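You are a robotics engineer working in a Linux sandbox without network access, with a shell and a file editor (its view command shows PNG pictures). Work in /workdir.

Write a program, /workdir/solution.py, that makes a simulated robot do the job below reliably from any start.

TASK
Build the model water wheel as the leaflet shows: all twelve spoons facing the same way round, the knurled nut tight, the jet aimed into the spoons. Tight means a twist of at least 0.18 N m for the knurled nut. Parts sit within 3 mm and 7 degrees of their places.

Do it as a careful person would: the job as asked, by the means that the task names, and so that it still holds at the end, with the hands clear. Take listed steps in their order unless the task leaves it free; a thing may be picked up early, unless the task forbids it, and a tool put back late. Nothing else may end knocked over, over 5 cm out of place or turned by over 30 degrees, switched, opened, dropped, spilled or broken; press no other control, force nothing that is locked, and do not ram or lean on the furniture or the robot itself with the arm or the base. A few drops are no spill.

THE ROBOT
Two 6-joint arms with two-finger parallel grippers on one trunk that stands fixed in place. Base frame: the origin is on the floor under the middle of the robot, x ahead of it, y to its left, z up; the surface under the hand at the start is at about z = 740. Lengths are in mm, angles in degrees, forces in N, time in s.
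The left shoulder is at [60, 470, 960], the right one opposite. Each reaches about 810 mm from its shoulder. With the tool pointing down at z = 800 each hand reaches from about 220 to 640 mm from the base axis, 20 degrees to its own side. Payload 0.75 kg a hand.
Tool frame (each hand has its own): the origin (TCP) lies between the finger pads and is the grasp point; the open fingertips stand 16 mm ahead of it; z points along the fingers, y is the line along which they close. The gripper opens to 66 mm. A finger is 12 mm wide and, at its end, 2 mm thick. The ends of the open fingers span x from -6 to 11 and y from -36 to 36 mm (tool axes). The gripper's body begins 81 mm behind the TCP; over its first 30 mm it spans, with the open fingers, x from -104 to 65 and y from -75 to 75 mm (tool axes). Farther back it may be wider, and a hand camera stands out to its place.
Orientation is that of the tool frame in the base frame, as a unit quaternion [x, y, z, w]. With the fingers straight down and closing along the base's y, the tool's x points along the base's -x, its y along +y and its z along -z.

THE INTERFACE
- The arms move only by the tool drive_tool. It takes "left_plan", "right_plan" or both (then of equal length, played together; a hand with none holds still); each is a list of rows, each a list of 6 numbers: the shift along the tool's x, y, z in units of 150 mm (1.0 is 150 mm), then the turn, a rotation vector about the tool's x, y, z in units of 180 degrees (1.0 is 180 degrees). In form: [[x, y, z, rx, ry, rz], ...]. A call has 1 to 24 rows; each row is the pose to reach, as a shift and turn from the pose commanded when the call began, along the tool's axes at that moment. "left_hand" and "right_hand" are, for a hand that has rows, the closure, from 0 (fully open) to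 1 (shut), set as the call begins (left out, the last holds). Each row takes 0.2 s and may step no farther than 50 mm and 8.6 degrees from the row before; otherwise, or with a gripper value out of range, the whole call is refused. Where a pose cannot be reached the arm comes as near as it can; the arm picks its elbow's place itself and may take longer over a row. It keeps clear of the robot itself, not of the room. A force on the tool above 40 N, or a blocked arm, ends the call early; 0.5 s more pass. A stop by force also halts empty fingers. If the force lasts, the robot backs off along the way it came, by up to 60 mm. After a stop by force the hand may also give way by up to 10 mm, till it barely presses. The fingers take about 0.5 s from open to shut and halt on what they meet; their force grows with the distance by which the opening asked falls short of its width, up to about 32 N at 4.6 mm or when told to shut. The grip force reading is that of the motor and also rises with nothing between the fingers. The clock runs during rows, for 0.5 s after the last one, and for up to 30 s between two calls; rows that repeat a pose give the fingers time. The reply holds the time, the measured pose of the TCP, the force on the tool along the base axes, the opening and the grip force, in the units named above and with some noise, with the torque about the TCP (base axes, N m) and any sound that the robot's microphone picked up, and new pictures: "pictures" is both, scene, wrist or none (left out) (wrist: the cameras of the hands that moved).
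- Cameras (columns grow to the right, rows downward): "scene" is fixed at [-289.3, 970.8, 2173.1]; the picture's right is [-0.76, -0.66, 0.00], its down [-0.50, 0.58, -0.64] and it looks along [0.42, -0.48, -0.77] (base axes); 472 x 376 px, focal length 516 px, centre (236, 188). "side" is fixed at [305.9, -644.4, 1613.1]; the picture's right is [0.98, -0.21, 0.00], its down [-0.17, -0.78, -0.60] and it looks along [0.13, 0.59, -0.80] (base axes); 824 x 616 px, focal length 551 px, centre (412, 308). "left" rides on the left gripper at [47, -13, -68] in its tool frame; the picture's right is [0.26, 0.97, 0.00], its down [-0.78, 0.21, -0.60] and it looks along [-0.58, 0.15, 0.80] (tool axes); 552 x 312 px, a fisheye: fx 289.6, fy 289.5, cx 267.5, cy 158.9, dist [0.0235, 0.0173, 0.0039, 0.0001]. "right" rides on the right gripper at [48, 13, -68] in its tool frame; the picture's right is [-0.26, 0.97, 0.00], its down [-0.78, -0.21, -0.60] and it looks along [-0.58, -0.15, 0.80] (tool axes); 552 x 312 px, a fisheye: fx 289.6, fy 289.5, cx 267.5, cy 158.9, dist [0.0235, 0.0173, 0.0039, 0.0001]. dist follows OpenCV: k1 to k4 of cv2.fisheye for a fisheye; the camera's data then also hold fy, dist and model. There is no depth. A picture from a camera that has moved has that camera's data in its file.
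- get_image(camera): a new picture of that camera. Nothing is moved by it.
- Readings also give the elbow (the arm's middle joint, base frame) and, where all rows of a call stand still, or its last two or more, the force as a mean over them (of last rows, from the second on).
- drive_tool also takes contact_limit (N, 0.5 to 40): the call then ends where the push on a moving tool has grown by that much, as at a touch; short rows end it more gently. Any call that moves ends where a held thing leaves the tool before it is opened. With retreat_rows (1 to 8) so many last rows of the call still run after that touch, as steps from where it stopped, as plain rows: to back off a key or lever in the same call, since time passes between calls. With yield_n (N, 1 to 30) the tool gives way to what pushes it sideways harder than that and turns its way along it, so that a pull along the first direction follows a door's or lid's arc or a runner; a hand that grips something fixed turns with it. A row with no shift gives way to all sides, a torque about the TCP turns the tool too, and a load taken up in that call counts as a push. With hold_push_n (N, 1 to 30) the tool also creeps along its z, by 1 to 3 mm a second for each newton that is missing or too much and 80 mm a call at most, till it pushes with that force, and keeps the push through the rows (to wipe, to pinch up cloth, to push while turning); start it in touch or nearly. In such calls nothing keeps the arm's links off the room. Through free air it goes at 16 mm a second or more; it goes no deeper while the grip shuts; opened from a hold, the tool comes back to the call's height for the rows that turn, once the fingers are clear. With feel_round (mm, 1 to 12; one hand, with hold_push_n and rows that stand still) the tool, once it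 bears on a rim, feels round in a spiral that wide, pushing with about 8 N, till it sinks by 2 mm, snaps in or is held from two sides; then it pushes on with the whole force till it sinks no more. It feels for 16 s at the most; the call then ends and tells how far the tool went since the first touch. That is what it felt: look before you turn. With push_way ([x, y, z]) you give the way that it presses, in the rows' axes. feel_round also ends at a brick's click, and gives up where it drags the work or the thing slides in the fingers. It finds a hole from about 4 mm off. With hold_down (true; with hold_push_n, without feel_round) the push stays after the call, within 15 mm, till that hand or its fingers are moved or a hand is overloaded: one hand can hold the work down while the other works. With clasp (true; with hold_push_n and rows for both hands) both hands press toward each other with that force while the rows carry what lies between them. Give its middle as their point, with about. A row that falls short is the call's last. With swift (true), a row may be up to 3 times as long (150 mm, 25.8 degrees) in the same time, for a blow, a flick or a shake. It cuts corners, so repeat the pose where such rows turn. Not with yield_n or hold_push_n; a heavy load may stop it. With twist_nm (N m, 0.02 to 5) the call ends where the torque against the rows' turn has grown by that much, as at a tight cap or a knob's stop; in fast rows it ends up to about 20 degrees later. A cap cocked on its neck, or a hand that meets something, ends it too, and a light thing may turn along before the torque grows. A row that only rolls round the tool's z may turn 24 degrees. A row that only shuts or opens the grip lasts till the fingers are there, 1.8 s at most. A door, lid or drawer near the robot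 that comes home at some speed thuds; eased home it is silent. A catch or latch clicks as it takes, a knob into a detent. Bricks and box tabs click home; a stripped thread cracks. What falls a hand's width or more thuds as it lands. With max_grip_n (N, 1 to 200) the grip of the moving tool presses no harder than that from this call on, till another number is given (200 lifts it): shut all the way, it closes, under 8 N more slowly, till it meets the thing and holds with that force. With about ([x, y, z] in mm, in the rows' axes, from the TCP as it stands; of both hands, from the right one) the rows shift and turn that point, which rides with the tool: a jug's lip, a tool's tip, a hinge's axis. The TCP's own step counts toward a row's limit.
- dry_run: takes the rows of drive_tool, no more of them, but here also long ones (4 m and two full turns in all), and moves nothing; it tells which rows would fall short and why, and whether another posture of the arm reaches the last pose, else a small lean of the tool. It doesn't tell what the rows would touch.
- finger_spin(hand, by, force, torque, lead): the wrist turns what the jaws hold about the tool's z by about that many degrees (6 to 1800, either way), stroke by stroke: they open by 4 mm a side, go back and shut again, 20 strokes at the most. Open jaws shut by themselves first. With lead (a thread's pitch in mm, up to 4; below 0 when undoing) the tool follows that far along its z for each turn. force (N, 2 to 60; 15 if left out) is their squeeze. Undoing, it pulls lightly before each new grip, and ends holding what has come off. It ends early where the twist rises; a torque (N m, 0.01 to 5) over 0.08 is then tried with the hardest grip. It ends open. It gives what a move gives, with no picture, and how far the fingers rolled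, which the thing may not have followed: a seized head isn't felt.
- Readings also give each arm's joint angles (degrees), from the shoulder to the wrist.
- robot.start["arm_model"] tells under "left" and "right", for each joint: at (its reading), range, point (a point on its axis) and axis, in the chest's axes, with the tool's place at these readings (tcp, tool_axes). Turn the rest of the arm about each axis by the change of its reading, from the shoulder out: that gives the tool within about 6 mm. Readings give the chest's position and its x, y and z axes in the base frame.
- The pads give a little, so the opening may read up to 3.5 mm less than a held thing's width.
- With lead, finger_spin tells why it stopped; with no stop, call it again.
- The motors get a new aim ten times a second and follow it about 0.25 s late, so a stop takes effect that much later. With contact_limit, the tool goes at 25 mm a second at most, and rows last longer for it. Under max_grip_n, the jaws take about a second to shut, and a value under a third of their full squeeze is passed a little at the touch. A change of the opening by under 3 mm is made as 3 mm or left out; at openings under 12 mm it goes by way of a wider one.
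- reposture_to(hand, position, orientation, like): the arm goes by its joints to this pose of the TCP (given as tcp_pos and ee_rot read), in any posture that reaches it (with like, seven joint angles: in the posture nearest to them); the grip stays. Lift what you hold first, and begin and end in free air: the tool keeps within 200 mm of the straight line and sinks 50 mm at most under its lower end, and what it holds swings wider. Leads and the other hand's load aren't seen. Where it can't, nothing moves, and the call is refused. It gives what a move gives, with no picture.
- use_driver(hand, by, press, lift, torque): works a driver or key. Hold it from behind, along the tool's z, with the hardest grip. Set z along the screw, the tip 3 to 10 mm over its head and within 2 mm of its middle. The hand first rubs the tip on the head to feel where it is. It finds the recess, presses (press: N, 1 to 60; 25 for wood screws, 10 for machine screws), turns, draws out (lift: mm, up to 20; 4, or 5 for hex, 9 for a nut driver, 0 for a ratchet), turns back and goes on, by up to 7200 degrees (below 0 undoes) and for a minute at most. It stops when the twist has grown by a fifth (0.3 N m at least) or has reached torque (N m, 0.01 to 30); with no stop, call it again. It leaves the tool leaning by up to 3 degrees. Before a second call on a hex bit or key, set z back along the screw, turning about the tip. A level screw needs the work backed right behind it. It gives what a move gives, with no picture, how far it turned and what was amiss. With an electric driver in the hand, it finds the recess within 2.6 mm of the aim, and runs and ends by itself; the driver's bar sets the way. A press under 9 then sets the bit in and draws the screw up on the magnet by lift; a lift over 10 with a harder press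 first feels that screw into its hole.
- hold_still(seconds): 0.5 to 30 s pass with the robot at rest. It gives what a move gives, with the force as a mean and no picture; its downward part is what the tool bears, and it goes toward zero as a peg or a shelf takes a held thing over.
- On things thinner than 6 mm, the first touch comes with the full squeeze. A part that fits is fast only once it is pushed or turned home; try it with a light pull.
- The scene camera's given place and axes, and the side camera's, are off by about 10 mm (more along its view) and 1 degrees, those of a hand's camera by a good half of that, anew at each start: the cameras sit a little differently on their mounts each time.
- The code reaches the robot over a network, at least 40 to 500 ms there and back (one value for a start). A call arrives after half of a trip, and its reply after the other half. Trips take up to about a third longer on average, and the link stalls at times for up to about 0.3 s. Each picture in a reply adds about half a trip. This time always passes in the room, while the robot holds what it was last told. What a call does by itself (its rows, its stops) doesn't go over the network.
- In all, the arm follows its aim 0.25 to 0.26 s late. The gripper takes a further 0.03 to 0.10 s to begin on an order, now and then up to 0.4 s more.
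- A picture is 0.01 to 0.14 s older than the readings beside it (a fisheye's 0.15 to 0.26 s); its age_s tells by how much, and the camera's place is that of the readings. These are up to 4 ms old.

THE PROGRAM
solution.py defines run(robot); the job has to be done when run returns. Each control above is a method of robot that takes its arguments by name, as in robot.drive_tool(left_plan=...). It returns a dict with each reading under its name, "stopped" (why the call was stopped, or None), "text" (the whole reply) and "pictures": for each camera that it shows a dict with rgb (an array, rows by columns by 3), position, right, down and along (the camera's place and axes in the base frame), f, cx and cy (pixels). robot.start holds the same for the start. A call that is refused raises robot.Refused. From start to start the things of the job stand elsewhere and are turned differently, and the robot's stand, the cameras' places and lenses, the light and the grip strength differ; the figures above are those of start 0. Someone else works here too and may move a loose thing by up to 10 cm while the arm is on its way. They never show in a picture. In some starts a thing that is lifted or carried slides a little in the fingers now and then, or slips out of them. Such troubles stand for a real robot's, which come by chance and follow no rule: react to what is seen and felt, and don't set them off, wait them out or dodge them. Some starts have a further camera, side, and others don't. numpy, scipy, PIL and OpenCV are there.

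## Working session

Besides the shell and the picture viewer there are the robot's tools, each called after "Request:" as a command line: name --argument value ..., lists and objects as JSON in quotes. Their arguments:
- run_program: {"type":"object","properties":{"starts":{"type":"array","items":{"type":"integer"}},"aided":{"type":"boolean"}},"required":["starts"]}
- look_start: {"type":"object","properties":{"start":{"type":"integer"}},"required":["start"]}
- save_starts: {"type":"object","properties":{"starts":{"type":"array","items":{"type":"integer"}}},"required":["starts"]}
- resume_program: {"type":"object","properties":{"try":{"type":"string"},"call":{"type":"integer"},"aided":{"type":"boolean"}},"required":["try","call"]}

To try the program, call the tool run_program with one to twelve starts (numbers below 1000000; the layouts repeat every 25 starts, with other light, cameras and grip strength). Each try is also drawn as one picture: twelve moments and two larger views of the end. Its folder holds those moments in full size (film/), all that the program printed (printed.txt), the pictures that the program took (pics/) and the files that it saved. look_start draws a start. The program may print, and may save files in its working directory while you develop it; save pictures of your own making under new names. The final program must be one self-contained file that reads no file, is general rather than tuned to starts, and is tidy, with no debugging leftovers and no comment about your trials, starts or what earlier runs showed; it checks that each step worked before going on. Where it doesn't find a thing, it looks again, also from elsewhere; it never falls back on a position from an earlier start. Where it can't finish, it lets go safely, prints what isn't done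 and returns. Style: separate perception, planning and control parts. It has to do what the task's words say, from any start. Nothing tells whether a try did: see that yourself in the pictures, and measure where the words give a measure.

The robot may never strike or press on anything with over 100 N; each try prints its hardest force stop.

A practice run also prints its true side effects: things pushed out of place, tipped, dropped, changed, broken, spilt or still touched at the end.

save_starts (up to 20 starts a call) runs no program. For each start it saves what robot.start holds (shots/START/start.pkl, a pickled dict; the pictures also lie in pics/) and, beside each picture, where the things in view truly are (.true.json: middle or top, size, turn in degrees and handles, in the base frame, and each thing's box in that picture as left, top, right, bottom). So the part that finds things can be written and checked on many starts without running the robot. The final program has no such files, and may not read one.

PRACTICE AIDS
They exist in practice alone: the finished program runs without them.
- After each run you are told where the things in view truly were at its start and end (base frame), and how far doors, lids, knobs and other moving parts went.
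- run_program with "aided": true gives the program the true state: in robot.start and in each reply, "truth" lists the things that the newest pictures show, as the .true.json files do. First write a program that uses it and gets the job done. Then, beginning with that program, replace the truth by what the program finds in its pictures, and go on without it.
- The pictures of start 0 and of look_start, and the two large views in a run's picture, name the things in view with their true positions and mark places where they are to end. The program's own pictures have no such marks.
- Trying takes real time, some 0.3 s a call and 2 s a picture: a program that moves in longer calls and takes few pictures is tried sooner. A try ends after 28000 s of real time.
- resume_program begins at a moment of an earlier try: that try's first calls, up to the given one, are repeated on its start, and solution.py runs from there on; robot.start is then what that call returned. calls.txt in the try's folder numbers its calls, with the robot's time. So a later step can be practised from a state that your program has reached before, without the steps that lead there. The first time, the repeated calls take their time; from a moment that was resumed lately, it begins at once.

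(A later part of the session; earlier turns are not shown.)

```bash
cd /workdir; cat src/35_robot.py src/38_scene.py src/40_view.py
```

```text
# ----------------------------------------------------------------------------------------------------------------
# The robot
# ----------------------------------------------------------------------------------------------------------------

LEFT, RIGHT = 'left', 'right'
INWARD = {LEFT: -1, RIGHT: 1}
SHOULDERS = {LEFT: np.array([60.0, 470.0, 960.0]), RIGHT: np.array([60.0, -470.0, 960.0])}
ELBOW, FOREARM, HAND = np.array([60.0, 0.0, 300.0]), 300.0, 199.8
LEAST_JOINTS = np.array([-110.0, -85.0, 28.0, -125.0, 13.0, -173.0])
MOST_JOINTS = np.array([110.0, 66.0, 165.0, 125.0, 120.0, 173.0])
JOINT_AXES = np.array([2, 1, 1, 2, 1, 2])
FULL_GAP = 66.0


def joint_frames(side, joints):
    """The frames of the six joints, each after its turn, and that of the tool."""
    frames = [shift(SHOULDERS[side]) @ rz(joints[0])]
    for link in (ry(joints[1]), shift(ELBOW) @ ry(joints[2]), shift(0, 0, FOREARM) @ rz(joints[3]), ry(joints[4]),
                 rz(joints[5]), shift(0, 0, HAND)):
        frames.append(frames[-1] @ link)
    return np.array(frames)


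def tool_pose(side, joints):
    return joint_frames(side, joints)[-1]


def solve_joints(side, poses):
    """The joint angles for poses of the tool, with the elbow up and the wrist bent down; NaN where it is too far."""
    wrist = poses[..., :3, 3] - HAND * poses[..., :3, 2] - SHOULDERS[side]
    upper, crook = np.linalg.norm(ELBOW), np.arctan2(ELBOW[0], ELBOW[2])
    cosine = (dot(wrist, wrist) - upper ** 2 - FOREARM ** 2) / (2 * upper * FOREARM)
    bend = np.arccos(np.where(abs(cosine) <= 1, cosine, np.nan))
    swing = np.arctan2(wrist[..., 1], wrist[..., 0])
    lift = (np.arctan2(np.hypot(wrist[..., 0], wrist[..., 1]), wrist[..., 2])
            - np.arctan2(FOREARM * np.sin(bend), upper + FOREARM * cosine))
    level = np.stack([np.cos(swing), np.sin(swing), 0 * swing], -1)
    along = level * np.sin(lift + bend)[..., None] + UP * np.cos(lift + bend)[..., None]
    sideways = cross(UP, level)
    turn = np.stack([cross(sideways, along), sideways, along], -2) @ poses[..., :3, :3]
    return np.degrees(np.stack([swing, lift - crook, bend + crook, np.arctan2(turn[..., 1, 2], turn[..., 0, 2]),
                                np.arccos(np.clip(turn[..., 2, 2], -1, 1)),
                                np.arctan2(turn[..., 2, 1], -turn[..., 2, 0])], -1))


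def joint_room(joints):
    """How far the joints are from the ends of the ranges that are used."""
    return np.nan_to_num(np.minimum(joints - LEAST_JOINTS, MOST_JOINTS - joints).min(-1), nan=-180.0)


def weight_torques(side, joints, load=0.0):
    """The torques (N m) that the arm's own weight and a load (kg) put on its joints."""
    frames = joint_frames(side, joints)
    axes, torques = frames[np.arange(6), :3, JOINT_AXES], np.zeros(6)
    for link, mass, centre in ((1, 0.8, ELBOW / 2), (2, 0.7, (0, 0, 170)), (4, 0.15, (0, 0, 45)),
                               (5, 0.65, (-12, 0, 100)), (5, load, (0, 0, HAND + 15))):
        levers = apply(frames[link], centre) - frames[:link + 1, :3, 3]
        torques[:link + 1] -= 9.81e-3 * mass * cross(axes[:link + 1], levers)[:, 2]
    return torques


def sag_and_friction(side, joints, load):
    """How far (degrees) the joints hang below their commands, and how far friction holds them back."""
    torques = weight_torques(side, joints, load)
    return (np.array([0, 0.22, -0.1, 0, 0, 0]) + [0, 0.175, 0.12, 0.8, 0.6, 0] * torques,
            np.array([0.16, 0.55, 0.25, 0.14, 0.26, 0.18]) + [0, 0.095, 0.05, 0, 0, 0] * abs(torques))


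def pointing(bearing, lean, roll):
    """The tool's orientation: down, leaning out along a bearing, and rolled about its own z."""
    return rz(bearing) @ ry(180 - lean) @ rz(roll)


def bearing_of(side, point):
    return heading(point - SHOULDERS[side])


FINGER_SECTIONS = np.array([(15.15, -1.43, 8.59, 0.16, 1.39), (-36, -20.1, 18.42, 5.4, 25), (-47, -25, 28.5, 6, 28),
                            (-62, -29, 29, 6, 28.5), (-81, -24, 24, 6, 28.5)])
FINGER = Shape('finger', [loft(FINGER_SECTIONS)])
FINGER_END = Shape('finger', [loft(FINGER_SECTIONS[:2], 2.0)], 0.5)
PALM = Shape('palm', [block(56, 150, -115, -81, spacing=14), block(80, 70, -200, -115, spacing=16),
                      block(45, 54, -115, -56, 43, spacing=12), block(80, 54, -135, -81, -64, spacing=14)], 3.0)
ARM_LINK = Shape('forearm', [block(70, 80, 0, FOREARM + 30, spacing=25)], 5.0)


def finger_ring(z, count=4):
    """Points round a finger at one height."""
    a, b, c, d = (np.interp(-z, -FINGER_SECTIONS[:, 0], bound) for bound in FINGER_SECTIONS.T[1:])
    along = np.linspace(a, b, count)
    return np.c_[np.r_[along, b, along[::-1], a], np.repeat([c, (c + d) / 2, d, (c + d) / 2], [count, 1, count, 1]),
                 np.full(2 * count + 2, z)]


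FINGER_RINGS = np.array([finger_ring(z) for z in (15.1, 12, 9, 5, 1, -4, -9, -15, -21, -28, -36, -42, -47, -55, -62, -72)])
FINGER_POINTS = FINGER_RINGS.reshape(-1, 3)
FINGER_SLABS = np.concatenate([FINGER_RINGS[:-2], FINGER_RINGS[1:-1]], 1)


def finger_poses(gap):
    """Where the two fingers are in the tool's frame; the second is the mirror image of the first."""
    return shift(0, gap / 2, 0), np.diag([1.0, -1.0, 1.0, 1.0]) @ shift(0, gap / 2, 0)


def finger_points(gap):
    return np.concatenate([apply(pose, FINGER_POINTS) for pose in finger_poses(gap)])
# ----------------------------------------------------------------------------------------------------------------
# The scene
# ----------------------------------------------------------------------------------------------------------------


class Trouble(Exception):
    """A step did not go as it should."""


class Astray(Trouble):
    """A thing is not where the scene has it."""

    def __init__(self, thing, message):
        super().__init__(message)
        self.thing = thing


class Thing:
    """A shape at a pose.

    merit says how well the pictures bore it out, base is the thing on which it is seated, and riders are things
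    (in its own frame) that are taken as one with it.
    """

    def __init__(self, shape, pose, base=None, riders=()):
        self.shape, self.pose, self.base, self.riders, self.merit = shape, pose, base, riders, 1.0

    def at(self, pose):
        return Thing(self.shape, pose, riders=self.riders)

    def pieces(self):
        return [self] + [rider.at(self.pose @ rider.pose) for rider in self.riders]

    @property
    def place(self):
        return self.pose[:3, 3]

    @property
    def centre(self):
        return apply(self.pose, self.shape.centre)


def distances_to(things, points):
    """How far points are from the nearest of the things, up to FIELD_REACH."""
    flat = points.reshape(-1, 3)
    gaps, (x, y, z) = np.full(len(flat), FIELD_REACH), np.ascontiguousarray(flat.T)
    for thing in things:
        centre = thing.centre
        reach = abs(thing.pose[:3, :3]) @ (thing.shape.high - thing.shape.low) / 2 + FIELD_REACH
        near = np.flatnonzero(abs(z - centre[2]) < reach[2])
        near = near[(abs(x[near] - centre[0]) < reach[0]) & (abs(y[near] - centre[1]) < reach[1])]
        if len(near):
            gaps[near] = np.minimum(gaps[near], thing.shape.distances(apply(inverse(thing.pose), flat[near])))
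    return gaps.reshape(points.shape[:-1])


class Scene:
    """What is known of the table. Till it has been surveyed, the hands stay above all that may be on it.

    middle is the point between the two mats, and leaflet is the pose of the leaflet's foot.
    """

    def __init__(self):
        self.things = []
        self.floor = TABLE + AXLE_TOP + 5
        self.middle, self.leaflet = np.array([400.0, -40.0]), shift(575, -40, TABLE)

    def furnish(self, rack, tray, stand, leaflet):
        self.things += [rack, tray, stand]
        self.floor, self.middle, self.leaflet = TABLE, (rack.place + tray.place)[:2] / 2, leaflet.pose

    @property
    def bounds(self):
        return self.middle + np.array([[-225.0, -590.0], [400.0, 590.0]])

    def all(self, shape):
        return [thing for thing in self.things if thing.shape is shape]

    def loose(self, shape):
        return [thing for thing in self.all(shape) if thing.base is None]

    def seated(self, shape):
        return [thing for thing in self.all(shape) if thing.base is not None]

    def without(self, *things):
        return [thing for thing in self.things if thing not in things]

    def borne_by(self, base):
        """All that is seated on a thing, or on what is seated on it."""
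        own = [thing for thing in self.things if thing.base is base]
        return own + [thing for one in own for thing in self.borne_by(one)]

    def laden(self, base):
        """A copy of a thing, with all that it bears as its riders."""
        riders = [thing.at(inverse(base.pose) @ thing.pose) for thing in self.borne_by(base)]
        return Thing(base.shape, base.pose, riders=riders)

    def move(self, base, pose):
        """Moves a thing, and all that it bears."""
        move = pose @ inverse(base.pose)
        for thing in self.borne_by(base):
            thing.pose = move @ thing.pose
        base.pose = pose

    def off_leaflet(self, points):
        """How far points are from the space in which the leaflet leans."""
        local = apply(inverse(self.leaflet @ LEAFLET_FACE), points)
        return np.maximum(-local[..., 0], abs(local[..., 1]) - LEAFLET_WIDTH / 2) - 6

    def room(self, points, things):
        """How far points are from the table, the robot's platform, the leaflet and some things, up to FIELD_REACH."""
        platform = np.maximum(points[..., 0] - 188, points[..., 2] - 838)
        fixtures = np.minimum.reduce([points[..., 2] - self.floor, platform, self.off_leaflet(points)])
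        return np.minimum(fixtures, distances_to(things, points))
# ----------------------------------------------------------------------------------------------------------------
# Perception: pictures, and models laid over them
# ----------------------------------------------------------------------------------------------------------------

FAINT = 0.025
Trace = namedtuple('Trace', 'ids points across pixels steps')
Match = namedtuple('Match', 'slopes offsets weights')


class Calibration:
    """How an arm and its camera truly lie, given what is read.

    The errors are those of the six joints, a step of the shoulder, and a step of the camera on its mount. wood is
    the table's colour as this camera sees it.
    """

    SD = np.r_[0.8, 0.8, 0.8, 3, 2.5, 3, 4, 4, 4, 0.4, 0.4, 0.05, 5, 5, 5, 0.6, 0.6, 0.6]
    GIVE = np.array([0, 0, -0.04, -0.2, -0.28, 0])

    def __init__(self, side, mount):
        self.side, self.mount, self.errors = side, mount, np.zeros(18)
        self.wood = np.zeros(3, np.float32)

    @property
    def base(self):
        return turn_about(SHOULDERS[self.side], nudge(self.errors[6:12]))

    @property
    def eye(self):
        """The camera's pose in the tool's frame."""
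        return self.mount @ nudge(self.errors[12:])

    def frames(self, joints):
        bent = joints + self.errors[:6] + self.GIVE * weight_torques(self.side, joints)
        return self.base @ joint_frames(self.side, bent)

    def tool(self, joints):
        return self.frames(joints)[-1]

    def rough_joints(self, poses):
        """The readings at which the tool is at these poses, without the give of the wrist."""
        return solve_joints(self.side, inverse(self.base) @ np.asarray(poses)) - self.errors[:6]

    def joints(self, pose):
        rough = self.rough_joints(pose)
        return rough - self.GIVE * weight_torques(self.side, rough)

    def slopes(self, joints):
        """The step of the camera (in the base frame) for each of the errors."""
        frames = self.frames(joints)
        turns = [adjoint(frame)[:, 3 + axis] for frame, axis in zip(frames, JOINT_AXES)]
        return np.c_[np.transpose(turns), adjoint(shift(SHOULDERS[self.side])), adjoint(frames[-1] @ self.eye)]


class View:
    """A picture of a hand's camera. free marks where its own fingers are not; blinds are things held before it."""

    def __init__(self, picture, calibration, joints, gap):
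        self.rgb = np.ascontiguousarray(picture['rgb'][..., :3])
        self.focal = np.array([picture['f'], picture['fy']])
        self.middle = np.array([picture['cx'], picture['cy']])
        self.lens = np.array(picture['dist'])
        self.calibration, self.joints, self.gap = calibration, joints, gap
        self.tensors, self.blinds = {}, []
        self.locate()

    @property
    def place(self):
        return self.pose[:3, 3]

    def locate(self, margin=3):
        self.tool = self.calibration.tool(self.joints)
        self.pose = self.tool @ self.calibration.eye
        self.free = np.ones(self.rgb.shape[:2], np.uint8)
        for pose in finger_poses(self.gap):
            for slab in np.round(self.pixels(apply(self.tool @ pose, FINGER_SLABS))).astype(np.int32):
                cv2.fillConvexPoly(self.free, cv2.convexHull(slab), 0)
        self.free = cv2.erode(self.free, np.ones((2 * margin + 1,) * 2), borderValue=0)

    def bend(self, angle):
        square, k = angle * angle, self.lens
        return 1 + square * (k[0] + square * (k[1] + square * (k[2] + square * k[3])))

    def pixels(self, points):
        local = (points - self.place) @ self.pose[:3, :3]
        radius = np.hypot(local[..., 0], local[..., 1]) + 1e-9
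        angle = np.arctan2(radius, local[..., 2])
        return self.middle + self.focal * local[..., :2] * (angle * self.bend(angle) / radius)[..., None]

    def shows(self, pixels):
        return sample(self.free, pixels, cv2.INTER_NEAREST) > 0

    def colours(self, rgb):
        """Brightness, red over green and green over blue, as logarithms, and less those of the table's wood."""
        mix = np.array([[0.35, 0.45, 0.2], [1.6, -1.6, 0], [0, 0.8, -0.8]], np.float32)
        return cv2.transform(np.log(rgb.astype(np.float32) + 18), mix) - self.calibration.wood

    def tensor(self, blur):
        """How sharply the picture changes, and in which way (as a doubled angle)."""
        if blur not in self.tensors:
            smooth = cv2.GaussianBlur(self.colours(self.rgb), (0, 0), blur)
            gx, gy = (cv2.Sobel(smooth, -1, a, 1 - a, scale=np.hypot(blur, 1) / 8) for a in (1, 0))
            total = np.ones((1, 3), np.float32)
            self.tensors[blur] = cv2.merge([cv2.transform(gx * gx - gy * gy, total), cv2.transform(2 * gx * gy, total)])
        return self.tensors[blur]


def sample(image, pixels, how=cv2.INTER_LINEAR):
    """The image's values at any array of pixels; zero outside."""
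    flat = pixels.reshape(-1, 2).astype(np.float32)
    padded = np.zeros((len(flat) // 512 + 1, 512, 2), np.float32)
    padded.reshape(-1, 2)[:len(flat)] = flat
    values = cv2.remap(image, padded, None, how).reshape((-1,) + image.shape[2:])
    return values[:len(flat)].reshape(pixels.shape[:-1] + image.shape[2:])


def in_line(view, a, b):
    """Whether two things may overlap in a view."""
    ways = [thing.centre - view.place for thing in (a, b)]
    sizes = [np.arcsin(min(1.0, thing.shape.radius / np.linalg.norm(way))) for thing, way in zip((a, b), ways)]
    return angle_between(*ways) < np.degrees(sum(sizes))


def unhidden(view, thing, points, others):
    """Which points of a thing are not behind one of the others."""
    seen = np.ones(len(points), bool)
    for other in (*others, *view.blinds):
        if other is not thing and seen.any() and in_line(view, thing, other):
            back = inverse(other.pose)
            seen[seen] = ~other.shape.hides(apply(back, points[seen] + 1.5 * UP), apply(back, view.place))
    return seen


def trace_edges(view, thing, others=(), most=None):
    """Where the edges of a thing should show in a view. A step is one pixel across the edge."""
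    ids, across = thing.shape.edges(apply(inverse(thing.pose), view.place), most)
    points = apply(thing.pose, thing.shape.points[ids])
    pixels = view.pixels(points)
    seen = view.shows(pixels)
    seen[seen] = unhidden(view, thing, points[seen], others)
    points, pixels, across = points[seen], pixels[seen], across[seen] @ thing.pose[:3, :3].T
    reach = np.linalg.norm(points - view.place, axis=1, keepdims=True) / view.focal[0]
    return Trace(ids[seen], points, across / reach, pixels, view.pixels(points + across * reach) - pixels)


def edge_strength(view, pixels, steps, blur):
    way = unit(steps)
    tensor = sample(view.tensor(blur), pixels)
    along = tensor[..., 0] * (way[..., 0] ** 2 - way[..., 1] ** 2) + tensor[..., 1] * 2 * way[..., 0] * way[..., 1]
    return np.sqrt(np.maximum(2 * along - np.hypot(tensor[..., 0], tensor[..., 1]), 0))


def edge_scores(views, thing, moves):
    """How well a thing's edges lie on those of the views, roughly, after each of some small moves."""
    scores = np.zeros(len(moves))
    for view in views:
        trace = trace_edges(view, thing, most=200)
        for part in np.array_split(np.arange(len(moves)), len(moves) // 1000 + 1):
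            pixels = view.pixels(apply_each(moves[part], trace.points))
            strength = edge_strength(view, pixels, trace.steps, 2.0) * view.shows(pixels)
            scores[part] += (strength / (strength + 0.05)).sum(1)
    return scores


def match_edges(view, trace, spread):
    """For each traced point, the three best edges of the picture nearby; spread (pixels) is how far off it may be."""
    blur = 0.8 if spread < 2.5 else 2.0
    stride = max(0.5, blur / 2)
    count = np.ceil((2.5 * spread + 1) / stride) + 1
    offsets = np.arange(-count, count + 1) * stride
    pixels = trace.pixels[:, None] + trace.steps[:, None] * offsets[:, None]
    strength = edge_strength(view, pixels, trace.steps[:, None], blur)
    left, here, right = strength[:, :-2], strength[:, 1:-1], strength[:, 2:]
    peaks = here * ((here > left) & (here >= right) & view.shows(pixels[:, 1:-1]))
    best = np.argsort(-peaks, axis=1)[:, :3]
    left, here, right, peaks = (np.take_along_axis(a, best, 1) for a in (left, here, right, peaks))
    fine = np.clip(0.5 * (right - left) / np.maximum(2 * here - left - right, 1e-6), -0.5, 0.5)
    slopes = np.c_[trace.across, np.radians(cross(trace.points, trace.across))]
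    return Match(slopes, offsets[best + 1] + fine * stride, peaks ** 2 / (peaks ** 2 + FAINT ** 2))


def best_step(blocks, sd, gone, spread):
    """The change of some unknowns that lays traced points on their edges.

    A block is a match, the unknowns that bear on it, and the step in the base frame that each of them causes.
    """
    step = np.zeros(len(gone))
    blocks = [(match, columns, match.slopes @ steps) for match, columns, steps in blocks]
    for narrowing in (1.0, 0.85, 0.7, 0.6):
        matrix, pull = np.diag(1 / np.square(sd)), -gone / np.square(sd)
        for match, columns, slopes in blocks:
            misses = (match.offsets - (slopes @ step[columns])[:, None]) / (spread * narrowing)
            likely = match.weights * np.exp(-0.5 * misses ** 2)
            share = slopes.T / ((likely.sum(1) + 0.25) * (4 + spread ** 2))
            matrix[np.ix_(columns, columns)] += (share * likely.sum(1)) @ slopes
            pull[columns] += share @ (likely * match.offsets).sum(1)
        step = np.linalg.solve(matrix, pull)
    return step


def trace_all(views, thing, others, most):
    """The traces of a thing and of its riders, each with its view."""
    pieces = thing.pieces()
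    others = [other for other in others if other is not thing] + pieces
    traces = [(view, trace_edges(view, piece, others, most)) for view in views for piece in pieces]
    return [(view, trace) for view, trace in traces if len(trace.ids)]


def align(views, thing, sd, spreads, others=(), pivot=None, most=300):
    """A copy of the thing, moved till its edges lie on those of the pictures. Each spread is one round.

    sd says how far it may be off, as a step along the axes of the pivot (by default upright, at the thing's centre).
    """
    pivot = shift(thing.centre) if pivot is None else pivot
    others = [other for other in others if other is not thing]
    found, gone = thing.at(thing.pose), np.zeros(6)
    for spread in spreads:
        steps = adjoint(shift(apply(pivot, gone[:3]) - pivot[:3, 3]) @ pivot)
        blocks = [(match_edges(view, trace, spread), np.arange(6), steps)
                  for view, trace in trace_all(views, found, others, most)]
        gone = gone + best_step(blocks, sd, gone, spread)
        found.pose = pivot @ nudge(gone) @ inverse(pivot) @ thing.pose
    return found


def support(view, trace, slack=1.0):
    """For each traced point, how clearly (0 to 1) the picture has an edge there."""
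    match = match_edges(view, trace, slack)
    return (match.weights * np.exp(-0.5 * (match.offsets / slack) ** 2)).max(1)
```

```bash
cd /workdir; cat src/50_find.py src/55_calibrate.py src/58_check.py
```

```text
# ----------------------------------------------------------------------------------------------------------------
# Perception: finding things
# ----------------------------------------------------------------------------------------------------------------

GOOD_MERIT, FAIR_MERIT = 0.8, 0.66
HOME_SD = np.array([1.5, 1, 1, 1.5, 1.5, 1.5])


def ramp(values, low, high):
    return np.clip((values - low) / (high - low), 0, 1)


def glare(colours):
    return 0.6 * ramp(colours[..., 0], 0.35, 0.55)


def brass(colours):
    return np.maximum(ramp(colours[..., 2], 0.02, 0.16) * ramp(colours[..., 1], 0.55, 0.35), glare(colours))


def copper(colours):
    return np.maximum(ramp(colours[..., 1], 0.15, 0.4) * ramp(colours[..., 2], -0.3, -0.15), 0.7 * glare(colours))


def red_paint(colours):
    return ramp(colours[..., 1], 0.35, 0.7) * ramp(colours[..., 2], 0.0, -0.15)


def dark_wood(colours):
    return ramp(colours[..., 1], 0.0, 0.15) * ramp(colours[..., 1], 0.7, 0.5) * ramp(colours[..., 2], 0.05, -0.05)


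def pale_wood(colours):
    return (ramp(colours[..., 1], -0.02, -0.12) * ramp(colours[..., 1], -0.45, -0.35) * ramp(colours[..., 0], -0.45, -0.15)
            * ramp(colours[..., 2], -0.3, -0.22) * ramp(colours[..., 2], 0.08, 0.0))


def turned(poses, step, span=360):
    return [rz(yaw) @ pose for pose in poses for yaw in range(0, span, step)]


def leaning(angle):
    return [rz(yaw) @ rx(angle) @ rz(-yaw) for yaw in range(0, 360, 45)]


# How a shape is told: its colour, the heights of its middle, the ways it may lie, and the turns that look alike.
Looks = namedtuple('Looks', 'tint heights rests twins')
RING_RESTS = [rx(0), *leaning(25), *turned([rx(90)], 20, 180)]
LOOKS = {
    HUB: Looks(dark_wood, (19, 31), turned([rx(0)], 5, 30), turned([rx(0)], 30, 90)),
    COVER: Looks(red_paint, (6, 16), [rx(0), *leaning(15)], [rx(0), turn_about(8 * UP, rx(180))]),
    WASHER: Looks(copper, (8, 13, 18, 25), RING_RESTS, [rx(0)]),
    NOZZLE: Looks(copper, (18, 29, 40, 51), turned([rx(90), rx(-90), *[ry(a) for a in range(0, 360, 30)]], 20),
                  [turn_about(15 * UP, turn) for turn in (rx(90), rx(-90), *turned([rx(0), rx(180)], 90))]),
    PULLEY: Looks(pale_wood, (18, 23, 28, 35), RING_RESTS, turned([rx(0)], 22, 80)),
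    SPOON: Looks(brass, (7, 13, 19, 25, 31), turned([rx(-90), rx(0), rx(180)], 10), [rx(a) for a in (0, 90, 180, 270)]),
    NUT: Looks(brass, (12, 17, 22, 29), RING_RESTS, [rx(0)])}


class Chart:
    """Views laid on a level plane and averaged: their colours, a tint, and their edges as doubled angles."""

    def __init__(self, views, z, bounds, cell, tint=None):
        (x0, y0), (x1, y1) = bounds
        self.points = np.moveaxis(np.mgrid[x0:x1:cell, y0:y1:cell, z:z + 1][..., 0], 0, -1).astype(np.float32)
        self.cell = cell
        sums = np.zeros(self.points.shape[:2] + (7,), np.float32)
        for view in views:
            reach = 1.5 * (view.place[2] - z)
            first, last = (np.maximum((view.place[:2] + r - bounds[0]) / cell, 0).astype(int) for r in (-reach, reach))
            window = slice(first[0], last[0]), slice(first[1], last[1])
            points = self.points[window]
            if min(points.shape[:2]) < 5:
                continue
            pixels = view.pixels(points)
            weight = cv2.erode(sample(view.free, pixels, cv2.INTER_NEAREST), np.ones((5, 5)))
            if weight.any():
                weight = weight * np.square(np.square(unit(points - view.place)[..., 2]))
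                colours = view.colours(sample(cv2.GaussianBlur(view.rgb, (0, 0), 0.45 * cell), pixels))
                gx, gy = (cv2.Sobel(colours, -1, 1 - a, a, scale=1 / 8) for a in (1, 0))
                edges = np.dstack([dot(gx, gx) - dot(gy, gy), 2 * dot(gx, gy)])
                edges /= np.hypot(edges[..., :1], edges[..., 1:]) + 0.05 ** 2
                sums[window] += np.dstack([colours, edges, tint(colours) if tint else 0 * weight, np.ones_like(weight)]) * weight[..., None]
        self.seen = sums[..., 6] > 0.1
        self.colours = sums[..., :3] / (sums[..., 6:] + 1e-6)
        self.layers = cv2.split(sums[..., 3:6] / (sums[..., 6:] + 0.1))


def stencil(shape, pose, cell, half):
    """What a shape looks like from above, to go with the layers of a chart."""
    ids, across = shape.edges(apply(inverse(pose), 2000 * UP))
    outline, (ax, ay, _) = apply(pose, shape.points[ids]), (across @ pose[:3, :3].T).T
    kernels = []
    for points, values in ((outline, ax * ax - ay * ay), (outline, 2 * ax * ay), (apply(pose, shape.skin), 0.6)):
        kernel = np.zeros((2 * half + 1,) * 2, np.float32)
        np.add.at(kernel, tuple(np.round(points[:, :2] / cell).astype(int).T + half), values)
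        kernels.append(cv2.GaussianBlur(kernel, (3, 3), 0.6) / len(points))
    return kernels


def proposals(charts, shape, rests, count, apart):
    """The best places for a shape in any of these orientations; no two are both near and turned alike."""
    found, cell, (rows, cols) = [], charts[0].cell, charts[0].seen.shape
    half = int(shape.radius / cell) + 2
    size = [fft.next_fast_len(max(length, half + 1) + half, True) for length in (rows, cols)]
    spectra = fft.rfft2([chart.layers for chart in charts], size)
    for rest in rests:
        centred = rest @ shift(-shape.centre)
        product = spectra * fft.rfft2(stencil(shape, centred, cell, half), size).conj()
        scores = np.roll(fft.irfft2(product.sum(1), size), half, (1, 2))[:, :rows, :cols]
        best = scores.max(0)
        peaks = np.argwhere(best == cv2.dilate(best, np.ones((int(2 * apart / cell) + 1,) * 2)))
        for x, y in peaks[np.argsort(-best[tuple(peaks.T)])[:count]]:
            found.append((best[x, y], Thing(shape, shift(charts[scores[:, x, y].argmax()].points[x, y]) @ centred)))
    kept = []
    for score, thing in sorted(found, key=lambda item: -item[0]):
        if not any(np.linalg.norm((thing.centre - other.centre)[:2]) < apart and alike(thing, other) for _, other in kept):
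            kept.append((score, thing))
            if len(kept) == count:
                break
    return kept


def alike(a, b):
    """Whether two things of one shape are turned much the same way."""
    return all(angle_between(a.pose[:3, axis], b.pose[:3, axis]) < 35 for axis in ((0, 2) if a.shape is NOZZLE else (0,)))


def best_views(views, point, count):
    """Those views that show a point best."""
    around = point + 20 * np.array([[1, 0, 0], [-1, 0, 0], [0, 1, 0], [0, -1, 0], [0, 0, 0]])
    merits = [view.shows(view.pixels(around)).mean() ** 2 * (view.place - point)[2] / np.square(view.place - point).sum()
              for view in views]
    return [views[k] for k in np.argsort(merits)[::-1][:count] if merits[k] > 0]


def edge_share(views, thing, others=(), slack=1.0):
    """How much of a thing's edges the views bear out."""
    values = [support(view, trace, slack) for view, trace in trace_all(views, thing, others, 300)]
    values = np.concatenate([[0.0]] + values)
    return values.sum() / (len(values) + 10)


def tint_share(views, thing, others=()):
    """How much of a thing has the right colour in the views."""
    points, values = apply(thing.pose, thing.shape.outline), [[0.0]]
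    for view in views:
        pixels = view.pixels(points + 0.1 * (thing.centre - points))
        seen = view.shows(pixels) & unhidden(view, thing, points, [*others, *thing.pieces()])
        values.append(LOOKS[thing.shape].tint(view.colours(sample(view.rgb, pixels)[None]))[0, seen])
    return np.concatenate(values).mean()


def merit(views, thing, others=(), slack=1.0):
    tint = tint_share(views, thing, others) if thing.shape in LOOKS else 0.7
    return edge_share(views, thing, others, slack) + 0.4 * tint


def overlap(thing, others):
    """How much of a thing lies in the space that other parts take."""
    parts = [other for other in others if other.shape in LOOKS]
    return (distances_to(parts, apply(thing.pose, thing.shape.inner)) < 1.0).mean()


def unrest(thing, others):
    """What speaks against a loose thing's pose: that it hangs in the air, or is sunk into what it lies on."""
    points = apply(thing.pose, thing.shape.skin)
    gap = min(points[:, 2].min() - TABLE, distances_to(others, points).min())
    return 0.025 * np.clip(max(gap - 3, -gap - 1.5), 0, 8)


def find_landmark(views, shape, bounds):
    """The rack, the tray or the stand, flat on the table."""
    chart = Chart(views, TABLE + (19 if shape is STAND else MAT), np.array(bounds), 4.0)
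    found = []
    for _, guess in proposals([chart], shape, turned([rx(0)], 3, 180), 3, 20):
        near = best_views(views, guess.centre, 8)
        for yaw in (0, 90, 180, 270):
            pose = shift(*guess.centre[:2], TABLE) @ rz(heading(guess.pose[:2, 0]) + yaw)
            thing = align(near, Thing(shape, pose), FLAT_SD, (7, 5, 3), pivot=pose, most=250)
            found.append((edge_share(near, thing, slack=2.0), thing))
    return max(found, key=lambda item: item[0])[1]


def find_leaflet(views, rack, tray):
    """The leaflet, which leans behind the gap between the mats."""
    guess = Thing(LEAFLET, shift(195, 0, 0) @ shift((rack.place + tray.place) / 2))
    near = [view for y in (-200, 0, 200) for view in best_views(views, guess.place + [0, y, 20], 4)]
    moves = level_moves(guess.place, range(-36, 37, 6), range(-72, 73, 6), range(-12, 13, 2))
    pose = moves[edge_scores(near, guess, moves).argmax()] @ guess.pose
    return align(near, guess.at(pose), FLAT_SD, (5, 3, 2), pivot=pose)


def settle(views, guess, others):
    """The best fit near a guess, among the ways of lying that look alike from above."""
    near, sd = best_views(views, guess.centre, 6), np.array([8, 8, 8, 15, 15, 15])
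    tries = [align(near[:4], guess.at(guess.pose @ twin), sd, (6, 4, 2.4), most=120) for twin in LOOKS[guess.shape].twins]
    tries = sorted(tries, key=lambda thing: 0.5 * unrest(thing, others) - merit(near[:4], thing, slack=1.5))[:2]
    tries = [align(near, thing, sd, (2.4, 1.5, 1.2), others, most=200) for thing in tries]
    for thing in tries:
        thing.merit = merit(near, thing, others) - unrest(thing, others)
    return best_of(tries)


def best_of(things):
    return max(things, key=lambda thing: thing.merit)


def at_home(views, shape, scene, bounds):
    """Fits for things of a shape at the free places, within bounds, where the kit keeps them."""
    fits = []
    for guess in [Thing(shape, mat.pose @ pose) for mat in scene.things for pose in HOMES.get((shape, mat.shape), ())]:
        if (np.clip(guess.centre[:2], *bounds) == guess.centre[:2]).all() and overlap(guess, scene.things) < 0.3:
            near = best_views(views, guess.centre, 6)
            fits.append(align(near, guess, HOME_SD, (2.4, 1.5, 1.2), scene.things, most=200))
            fits[-1].merit = merit(near, fits[-1], scene.things)
    return fits


def windows(views, shape, scene, known, bounds, raised):
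    """Parts of the table that have the colour of a shape and are not taken by a known thing; the likeliest first."""
    looks = LOOKS[shape]
    charts = [Chart(views, TABLE + raised + looks.heights[end], bounds, 4.0, looks.tint) for end in (0, -1)]
    tint = np.maximum(*(chart.layers[2] for chart in charts)) * (scene.off_leaflet(charts[0].points) > -15)
    for thing in known:
        if thing.shape in LOOKS and not (raised and thing.shape in (HUB, COVER)):
            cells = np.round((apply(thing.pose, thing.shape.outline)[:, 1::-1] - bounds[0, ::-1]) / 4).astype(np.int32)
            cv2.fillConvexPoly(tint, cv2.convexHull(cells), 0)
    size = int(min(shape.radius, 50) / 5) | 1
    tint = cv2.blur(tint, (size, size))
    labels, _ = ndimage.label(cv2.dilate(np.uint8(tint > 0.22), np.ones((size, size))))
    margin = np.array([[-0.8], [0.8]]) * shape.radius
    return [bounds[0] + 4 * np.array([[x.start, y.start], [x.stop, y.stop]]) + margin
            for x, y in sorted(ndimage.find_objects(labels), key=lambda box: -tint[box].max())]


def find(views, shape, scene, count=1, bounds=None, raised=0.0):
    """Up to so many things of a shape that the scene does not have yet. They may lie raised above the table."""
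    looks, known, found = LOOKS[shape], scene.things, []
    bounds = scene.bounds if bounds is None else np.clip(bounds, *scene.bounds)
    fits = at_home(views, shape, scene, bounds)
    while len(found) < count:
        wanted, guesses, tried = count - len(found), [], 0
        for window in windows(views, shape, scene, known + found, bounds, raised)[:wanted + 4]:
            charts = [Chart(views, TABLE + raised + height, window, 2.0, looks.tint) for height in looks.heights]
            guesses += proposals(charts, shape, looks.rests, 2 * wanted + 8, 12)
        for _, guess in sorted(guesses, key=lambda item: -item[0]):
            good = [thing for thing in fits if thing.merit > GOOD_MERIT + 0.03]
            if tried < 2 * wanted + 8 and overlap(guess, known + found + good) < 0.3:
                fits.append(settle(views, guess, known + found))
                tried += 1
        for thing in sorted(fits, key=lambda fit: -fit.merit):
            if thing.merit > FAIR_MERIT and len(found) < count and overlap(thing, known + found) < 0.15:
                found.append(thing)
        if len(found) == count - wanted:
            break
        fits = []
    return found
# ----------------------------------------------------------------------------------------------------------------
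# Perception: calibration
# ----------------------------------------------------------------------------------------------------------------

FLAT_SD = np.array([20, 20, 0.05, 0.01, 0.01, 5])


def finger_blocks(view, spread, columns):
    """Matches for the ends of the hand's own fingers; they bear on the camera's place on its mount."""
    bare = copy.copy(view)
    bare.free = cv2.erode(np.ones_like(view.free), np.ones((5, 5)), borderValue=0)
    traces = [trace_edges(bare, Thing(FINGER_END, view.tool @ pose)) for pose in finger_poses(view.gap)]
    return [(match_edges(bare, trace, spread), columns, -adjoint(view.pose)) for trace in traces]


def mean_view(views):
    """The mean of views of one camera: the fingers stay sharp and all else fades."""
    view = copy.copy(views[0])
    view.rgb, view.tensors = np.mean([view.rgb for view in views], 0), {}
    return view


def calibrate_eye(survey):
    fingers, calibration = survey[-1], survey[-1].calibration
    for spread in (10, 8, 6, 4, 3, 2, 1.5):
        blocks = finger_blocks(fingers, spread, np.arange(6))
        calibration.errors[12:] += best_step(blocks, Calibration.SD[12:], calibration.errors[12:], spread)
        fingers.locate()


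def calibrate_wrist(survey):
    """Finds the errors of the wrist's joints roughly, as those with which the views agree best on the table's colours."""
    views, calibration = survey[:-1], survey[-1].calibration
    grid = np.mgrid[240:660:8, -500:500:8, TABLE + 8:TABLE + 9].reshape(3, -1).T
    grid = grid[grid[:, 1] * INWARD[calibration.side] < 100]
    colours = [cv2.GaussianBlur(view.colours(view.rgb)[..., 1:], (0, 0), 2) for view in views]

    def disagreement(errors):
        calibration.errors[3:6] = errors
        values, weights = [], []
        for view, colour in zip(views, colours):
            view.pose = calibration.tool(view.joints) @ calibration.eye
            pixels = view.pixels(grid)
            values.append(sample(colour, pixels))
            weights.append(view.shows(pixels) * unit(grid - view.place)[:, 2] ** 4)
        values, weights = np.array(values), np.array(weights)[..., None]
        mean = (values * weights).sum(0) / (weights.sum(0) + 1e-9)
        return (np.minimum(abs(values - mean), 0.2) * weights).sum() / weights.sum()

    start = min(itertools.product((-4, 0, 4), (-4, 0, 4), [0]), key=disagreement)
    simplex = np.r_[[start], start + 2 * np.eye(3)]
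    best = optimize.minimize(disagreement, start, method='Nelder-Mead', options=dict(initial_simplex=simplex, xatol=0.25))
    calibration.errors[3:6] = best.x


def calibrate_colour(survey):
    chart = Chart(survey[:-1], TABLE, np.array([[200, -600], [800, 600]]), 8.0)
    colours = chart.colours[chart.seen]
    wood = np.percentile(colours, 60, axis=0)
    for _ in range(5):
        wood = np.average(colours, 0, np.exp(-np.square((colours - wood) / [0.3, 0.1, 0.1]).sum(1)) + 1e-9)
    survey[-1].calibration.wood += wood


def calibrate(surveys, landmarks, spreads):
    """Adjusts the arms' calibrations, and the places of landmarks that lie flat on the table, to the views.

    Both are given by side. The last view of each survey is the one of its fingers.
    """
    calibrations = [views[0].calibration for views in surveys.values()]
    things = list(dict.fromkeys(itertools.chain(*landmarks.values())))
    columns = {item: 18 * k + np.arange(18) for k, item in enumerate(calibrations)}
    columns.update({item: 18 * len(calibrations) + 6 * k + np.arange(6) for k, item in enumerate(things)})
    sd = np.r_[np.tile(Calibration.SD, len(calibrations)), np.tile(FLAT_SD, len(things))]
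    for spread in spreads:
        blocks = []
        for side, (*views, fingers) in surveys.items():
            own = columns[fingers.calibration]
            blocks += 4 * finger_blocks(fingers, min(spread, 2), own[12:])
            for view in views:
                slopes = view.calibration.slopes(view.joints)
                blocks += [(match_edges(view, trace_edges(view, thing, landmarks[side], 400), spread),
                            np.r_[own, columns[thing]], np.c_[-slopes, adjoint(thing.pose)])
                           for thing in landmarks[side] if np.linalg.norm((thing.place - view.place)[:2]) < 480]
        gone = np.concatenate([item.errors for item in calibrations] + [np.zeros(6 * len(things))])
        step = best_step(blocks, sd, gone, spread)
        for item in calibrations:
            item.errors += step[columns[item]]
        for thing in things:
            moved = thing.pose @ nudge(step[columns[thing]])
            thing.pose = shift(*moved[:2, 3], TABLE) @ rz(heading(moved[:2, 0]))
        for view in itertools.chain(*surveys.values()):
            view.locate()


def mismatch(surveys, mats):
    """The move that lays what the right arm has seen on what the left has seen, judged by each other's mats."""
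    middle = (mats[LEFT].place + mats[RIGHT].place) / 2
    moves = level_moves(middle, range(-36, 37, 4), range(-36, 37, 4), (-3, -1.5, 0, 1.5, 3))
    scores = sum(edge_scores(best_views(surveys[side][:-1], (middle + mat.place) / 2, 5), mat, poses)
                 for side, mat, poses in ((LEFT, mats[RIGHT], moves), (RIGHT, mats[LEFT], np.linalg.inv(moves))))
    return moves[scores.argmax()]


def read_surveys(views):
    """Calibrates both arms by their surveys. Returns the rack, the tray, the stand and the leaflet."""
    surveys, mats, stands = {}, {}, {}
    for side, shape in ((LEFT, RACK), (RIGHT, TRAY)):
        own = [view for view in views if view.calibration.side == side]
        surveys[side] = own + [mean_view(own)]
        for step in (calibrate_eye, calibrate_wrist, calibrate_colour):
            step(surveys[side])
            for view in surveys[side]:
                view.locate()
        mats[side] = find_landmark(own, shape, np.array([[150, -330], [800, 330]]) - [0, 300 * INWARD[side]])
        stands[side] = find_landmark(own, STAND, [[150, -350], [800, 300]])
        calibrate({side: surveys[side]}, {side: [mats[side], stands[side]]}, (6, 4, 3, 2))
    move = mismatch(surveys, mats)
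    errors = surveys[RIGHT][0].calibration.errors
    errors[0] += heading(move[:2, 0])
    errors[6:9] += apply(move, SHOULDERS[RIGHT]) - SHOULDERS[RIGHT]
    for thing in (mats[RIGHT], stands[RIGHT]):
        thing.pose = move @ thing.pose
    for view in surveys[RIGHT]:
        view.locate()
    calibrate(surveys, {side: [*mats.values(), stands[side]] for side in surveys}, (5, 4, 3, 2, 1.5, 1.2))
    return *mats.values(), stands[views[-1].calibration.side], find_leaflet(views, *mats.values())
# ----------------------------------------------------------------------------------------------------------------
# Perception: checking on known things
# ----------------------------------------------------------------------------------------------------------------

POOR_MERIT = 0.55
LOOSE_SD = np.array([3, 3, 2, 5, 5, 5])
BASE_SD = np.array([3, 3, 1, 0.3, 0.3, 3])
SEATED_SD = np.array([2, 2, 2, 3, 3, 3])
HELD_SD = np.array([3, 0.3, 3, 3, 6, 1.5])
PASSING_SD = np.array([2, 2, 2, 2, 2, 2])
NARROW, WIDE = (2.4, 1.5, 1.2), (7, 4.5, 2.4, 1.5, 1.2)


def least_merit(shape):
    return 0.5


def refit(views, thing, sd, others, guesses=(), pivot=None, enough=GOOD_MERIT):
    """A known thing where the views have it. Guesses are further poses to begin from, if its own is not enough."""
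    def fit(start, spreads, handicap):
        found = align(views, start, sd, spreads, others, pivot)
        found.merit = merit(views, found, others, 1.5) - handicap
        return found

    best = best_of([fit(thing, NARROW, 0.0), fit(thing, WIDE, 0.01)])
    if best.merit < enough:
        starts = sorted(map(thing.at, guesses), key=lambda start: -merit(views[-1:], start, others, 5))
        best = best_of([best] + [fit(start, WIDE, 0.04) for start in starts[:8]])
    return best


def refit_loose(views, part, scene):
    """A loose part near where it was."""
    others = scene.without(part)
    found = refit(views, part, LOOSE_SD, others)
    found.merit -= unrest(found, others)
    return found if found.merit > GOOD_MERIT + 0.15 else best_of([found, settle(views, part, others)])


def refit_base(views, base, scene, laden=False):
    """The stand or the hub near where it was; laden, it is judged together with what it bears, and may have spun."""
    start = (scene.laden(base) if laden else base).at(levelled(base.pose))
    others = scene.without(base, *(scene.borne_by(base) if laden else ()))
    spun = [start.pose @ rz(yaw) for yaw in range(-45, 46, 5) if laden and base.shape is HUB]
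    return refit(views, start, BASE_SD, others, spun)


def refit_held(view, shape, grip, others):
    """A part in the hand that took a view, by a grip from which it may have slid."""
    pinch, pose = view.tool @ shift(PINCH - 2 * UP), view.tool @ inverse(grip.pose)
    twins = LOOKS[SPOON].twins if shape is SPOON else [np.eye(4)]
    slid = [pinch @ shift(x, 0, z) @ ry(angle) @ inverse(pinch) @ pose @ twin
            for x, z, angle, twin in itertools.product((-6, 0, 6), (-4, 0, 4), range(-60, 61, 12), twins)]
    bare = copy.copy(view)
    bare.blinds = []
    return refit([bare], Thing(shape, pose), HELD_SD, others, slid, pinch)


def deviation(shape, pose, other):
    """How far apart two poses of a shape are, in mm and in degrees. The turn of a round part about its axis is free."""
    distance = np.linalg.norm(apply(pose, shape.centre) - apply(other, shape.centre))
    if shape in (WASHER, COVER, NUT):
        return distance, angle_between(pose[:3, 2], other[:3, 2])
    return distance, np.linalg.norm(step_between(pose, other)[3:])


def sits(views, part, place, scene):
    """Whether the views show a part in a place on its base, the right way round. If so, it is moved to where it is."""
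    goal, others = part.base.pose @ place, scene.without(part)
    found = refit(views, part.at(goal), SEATED_SD, others)
    distance, angle = deviation(part.shape, found.pose, goal)
    if found.merit < POOR_MERIT or distance > 3.5 or angle > 7:
        return False
    if part.shape in (SPOON, NOZZLE):
        reversed_ = part.at(found.pose @ (rx(180) if part.shape is SPOON else rz(180)))
        if refit(views, reversed_, SEATED_SD, others).merit > found.merit:
            return False
    part.pose = found.pose
    return True
```

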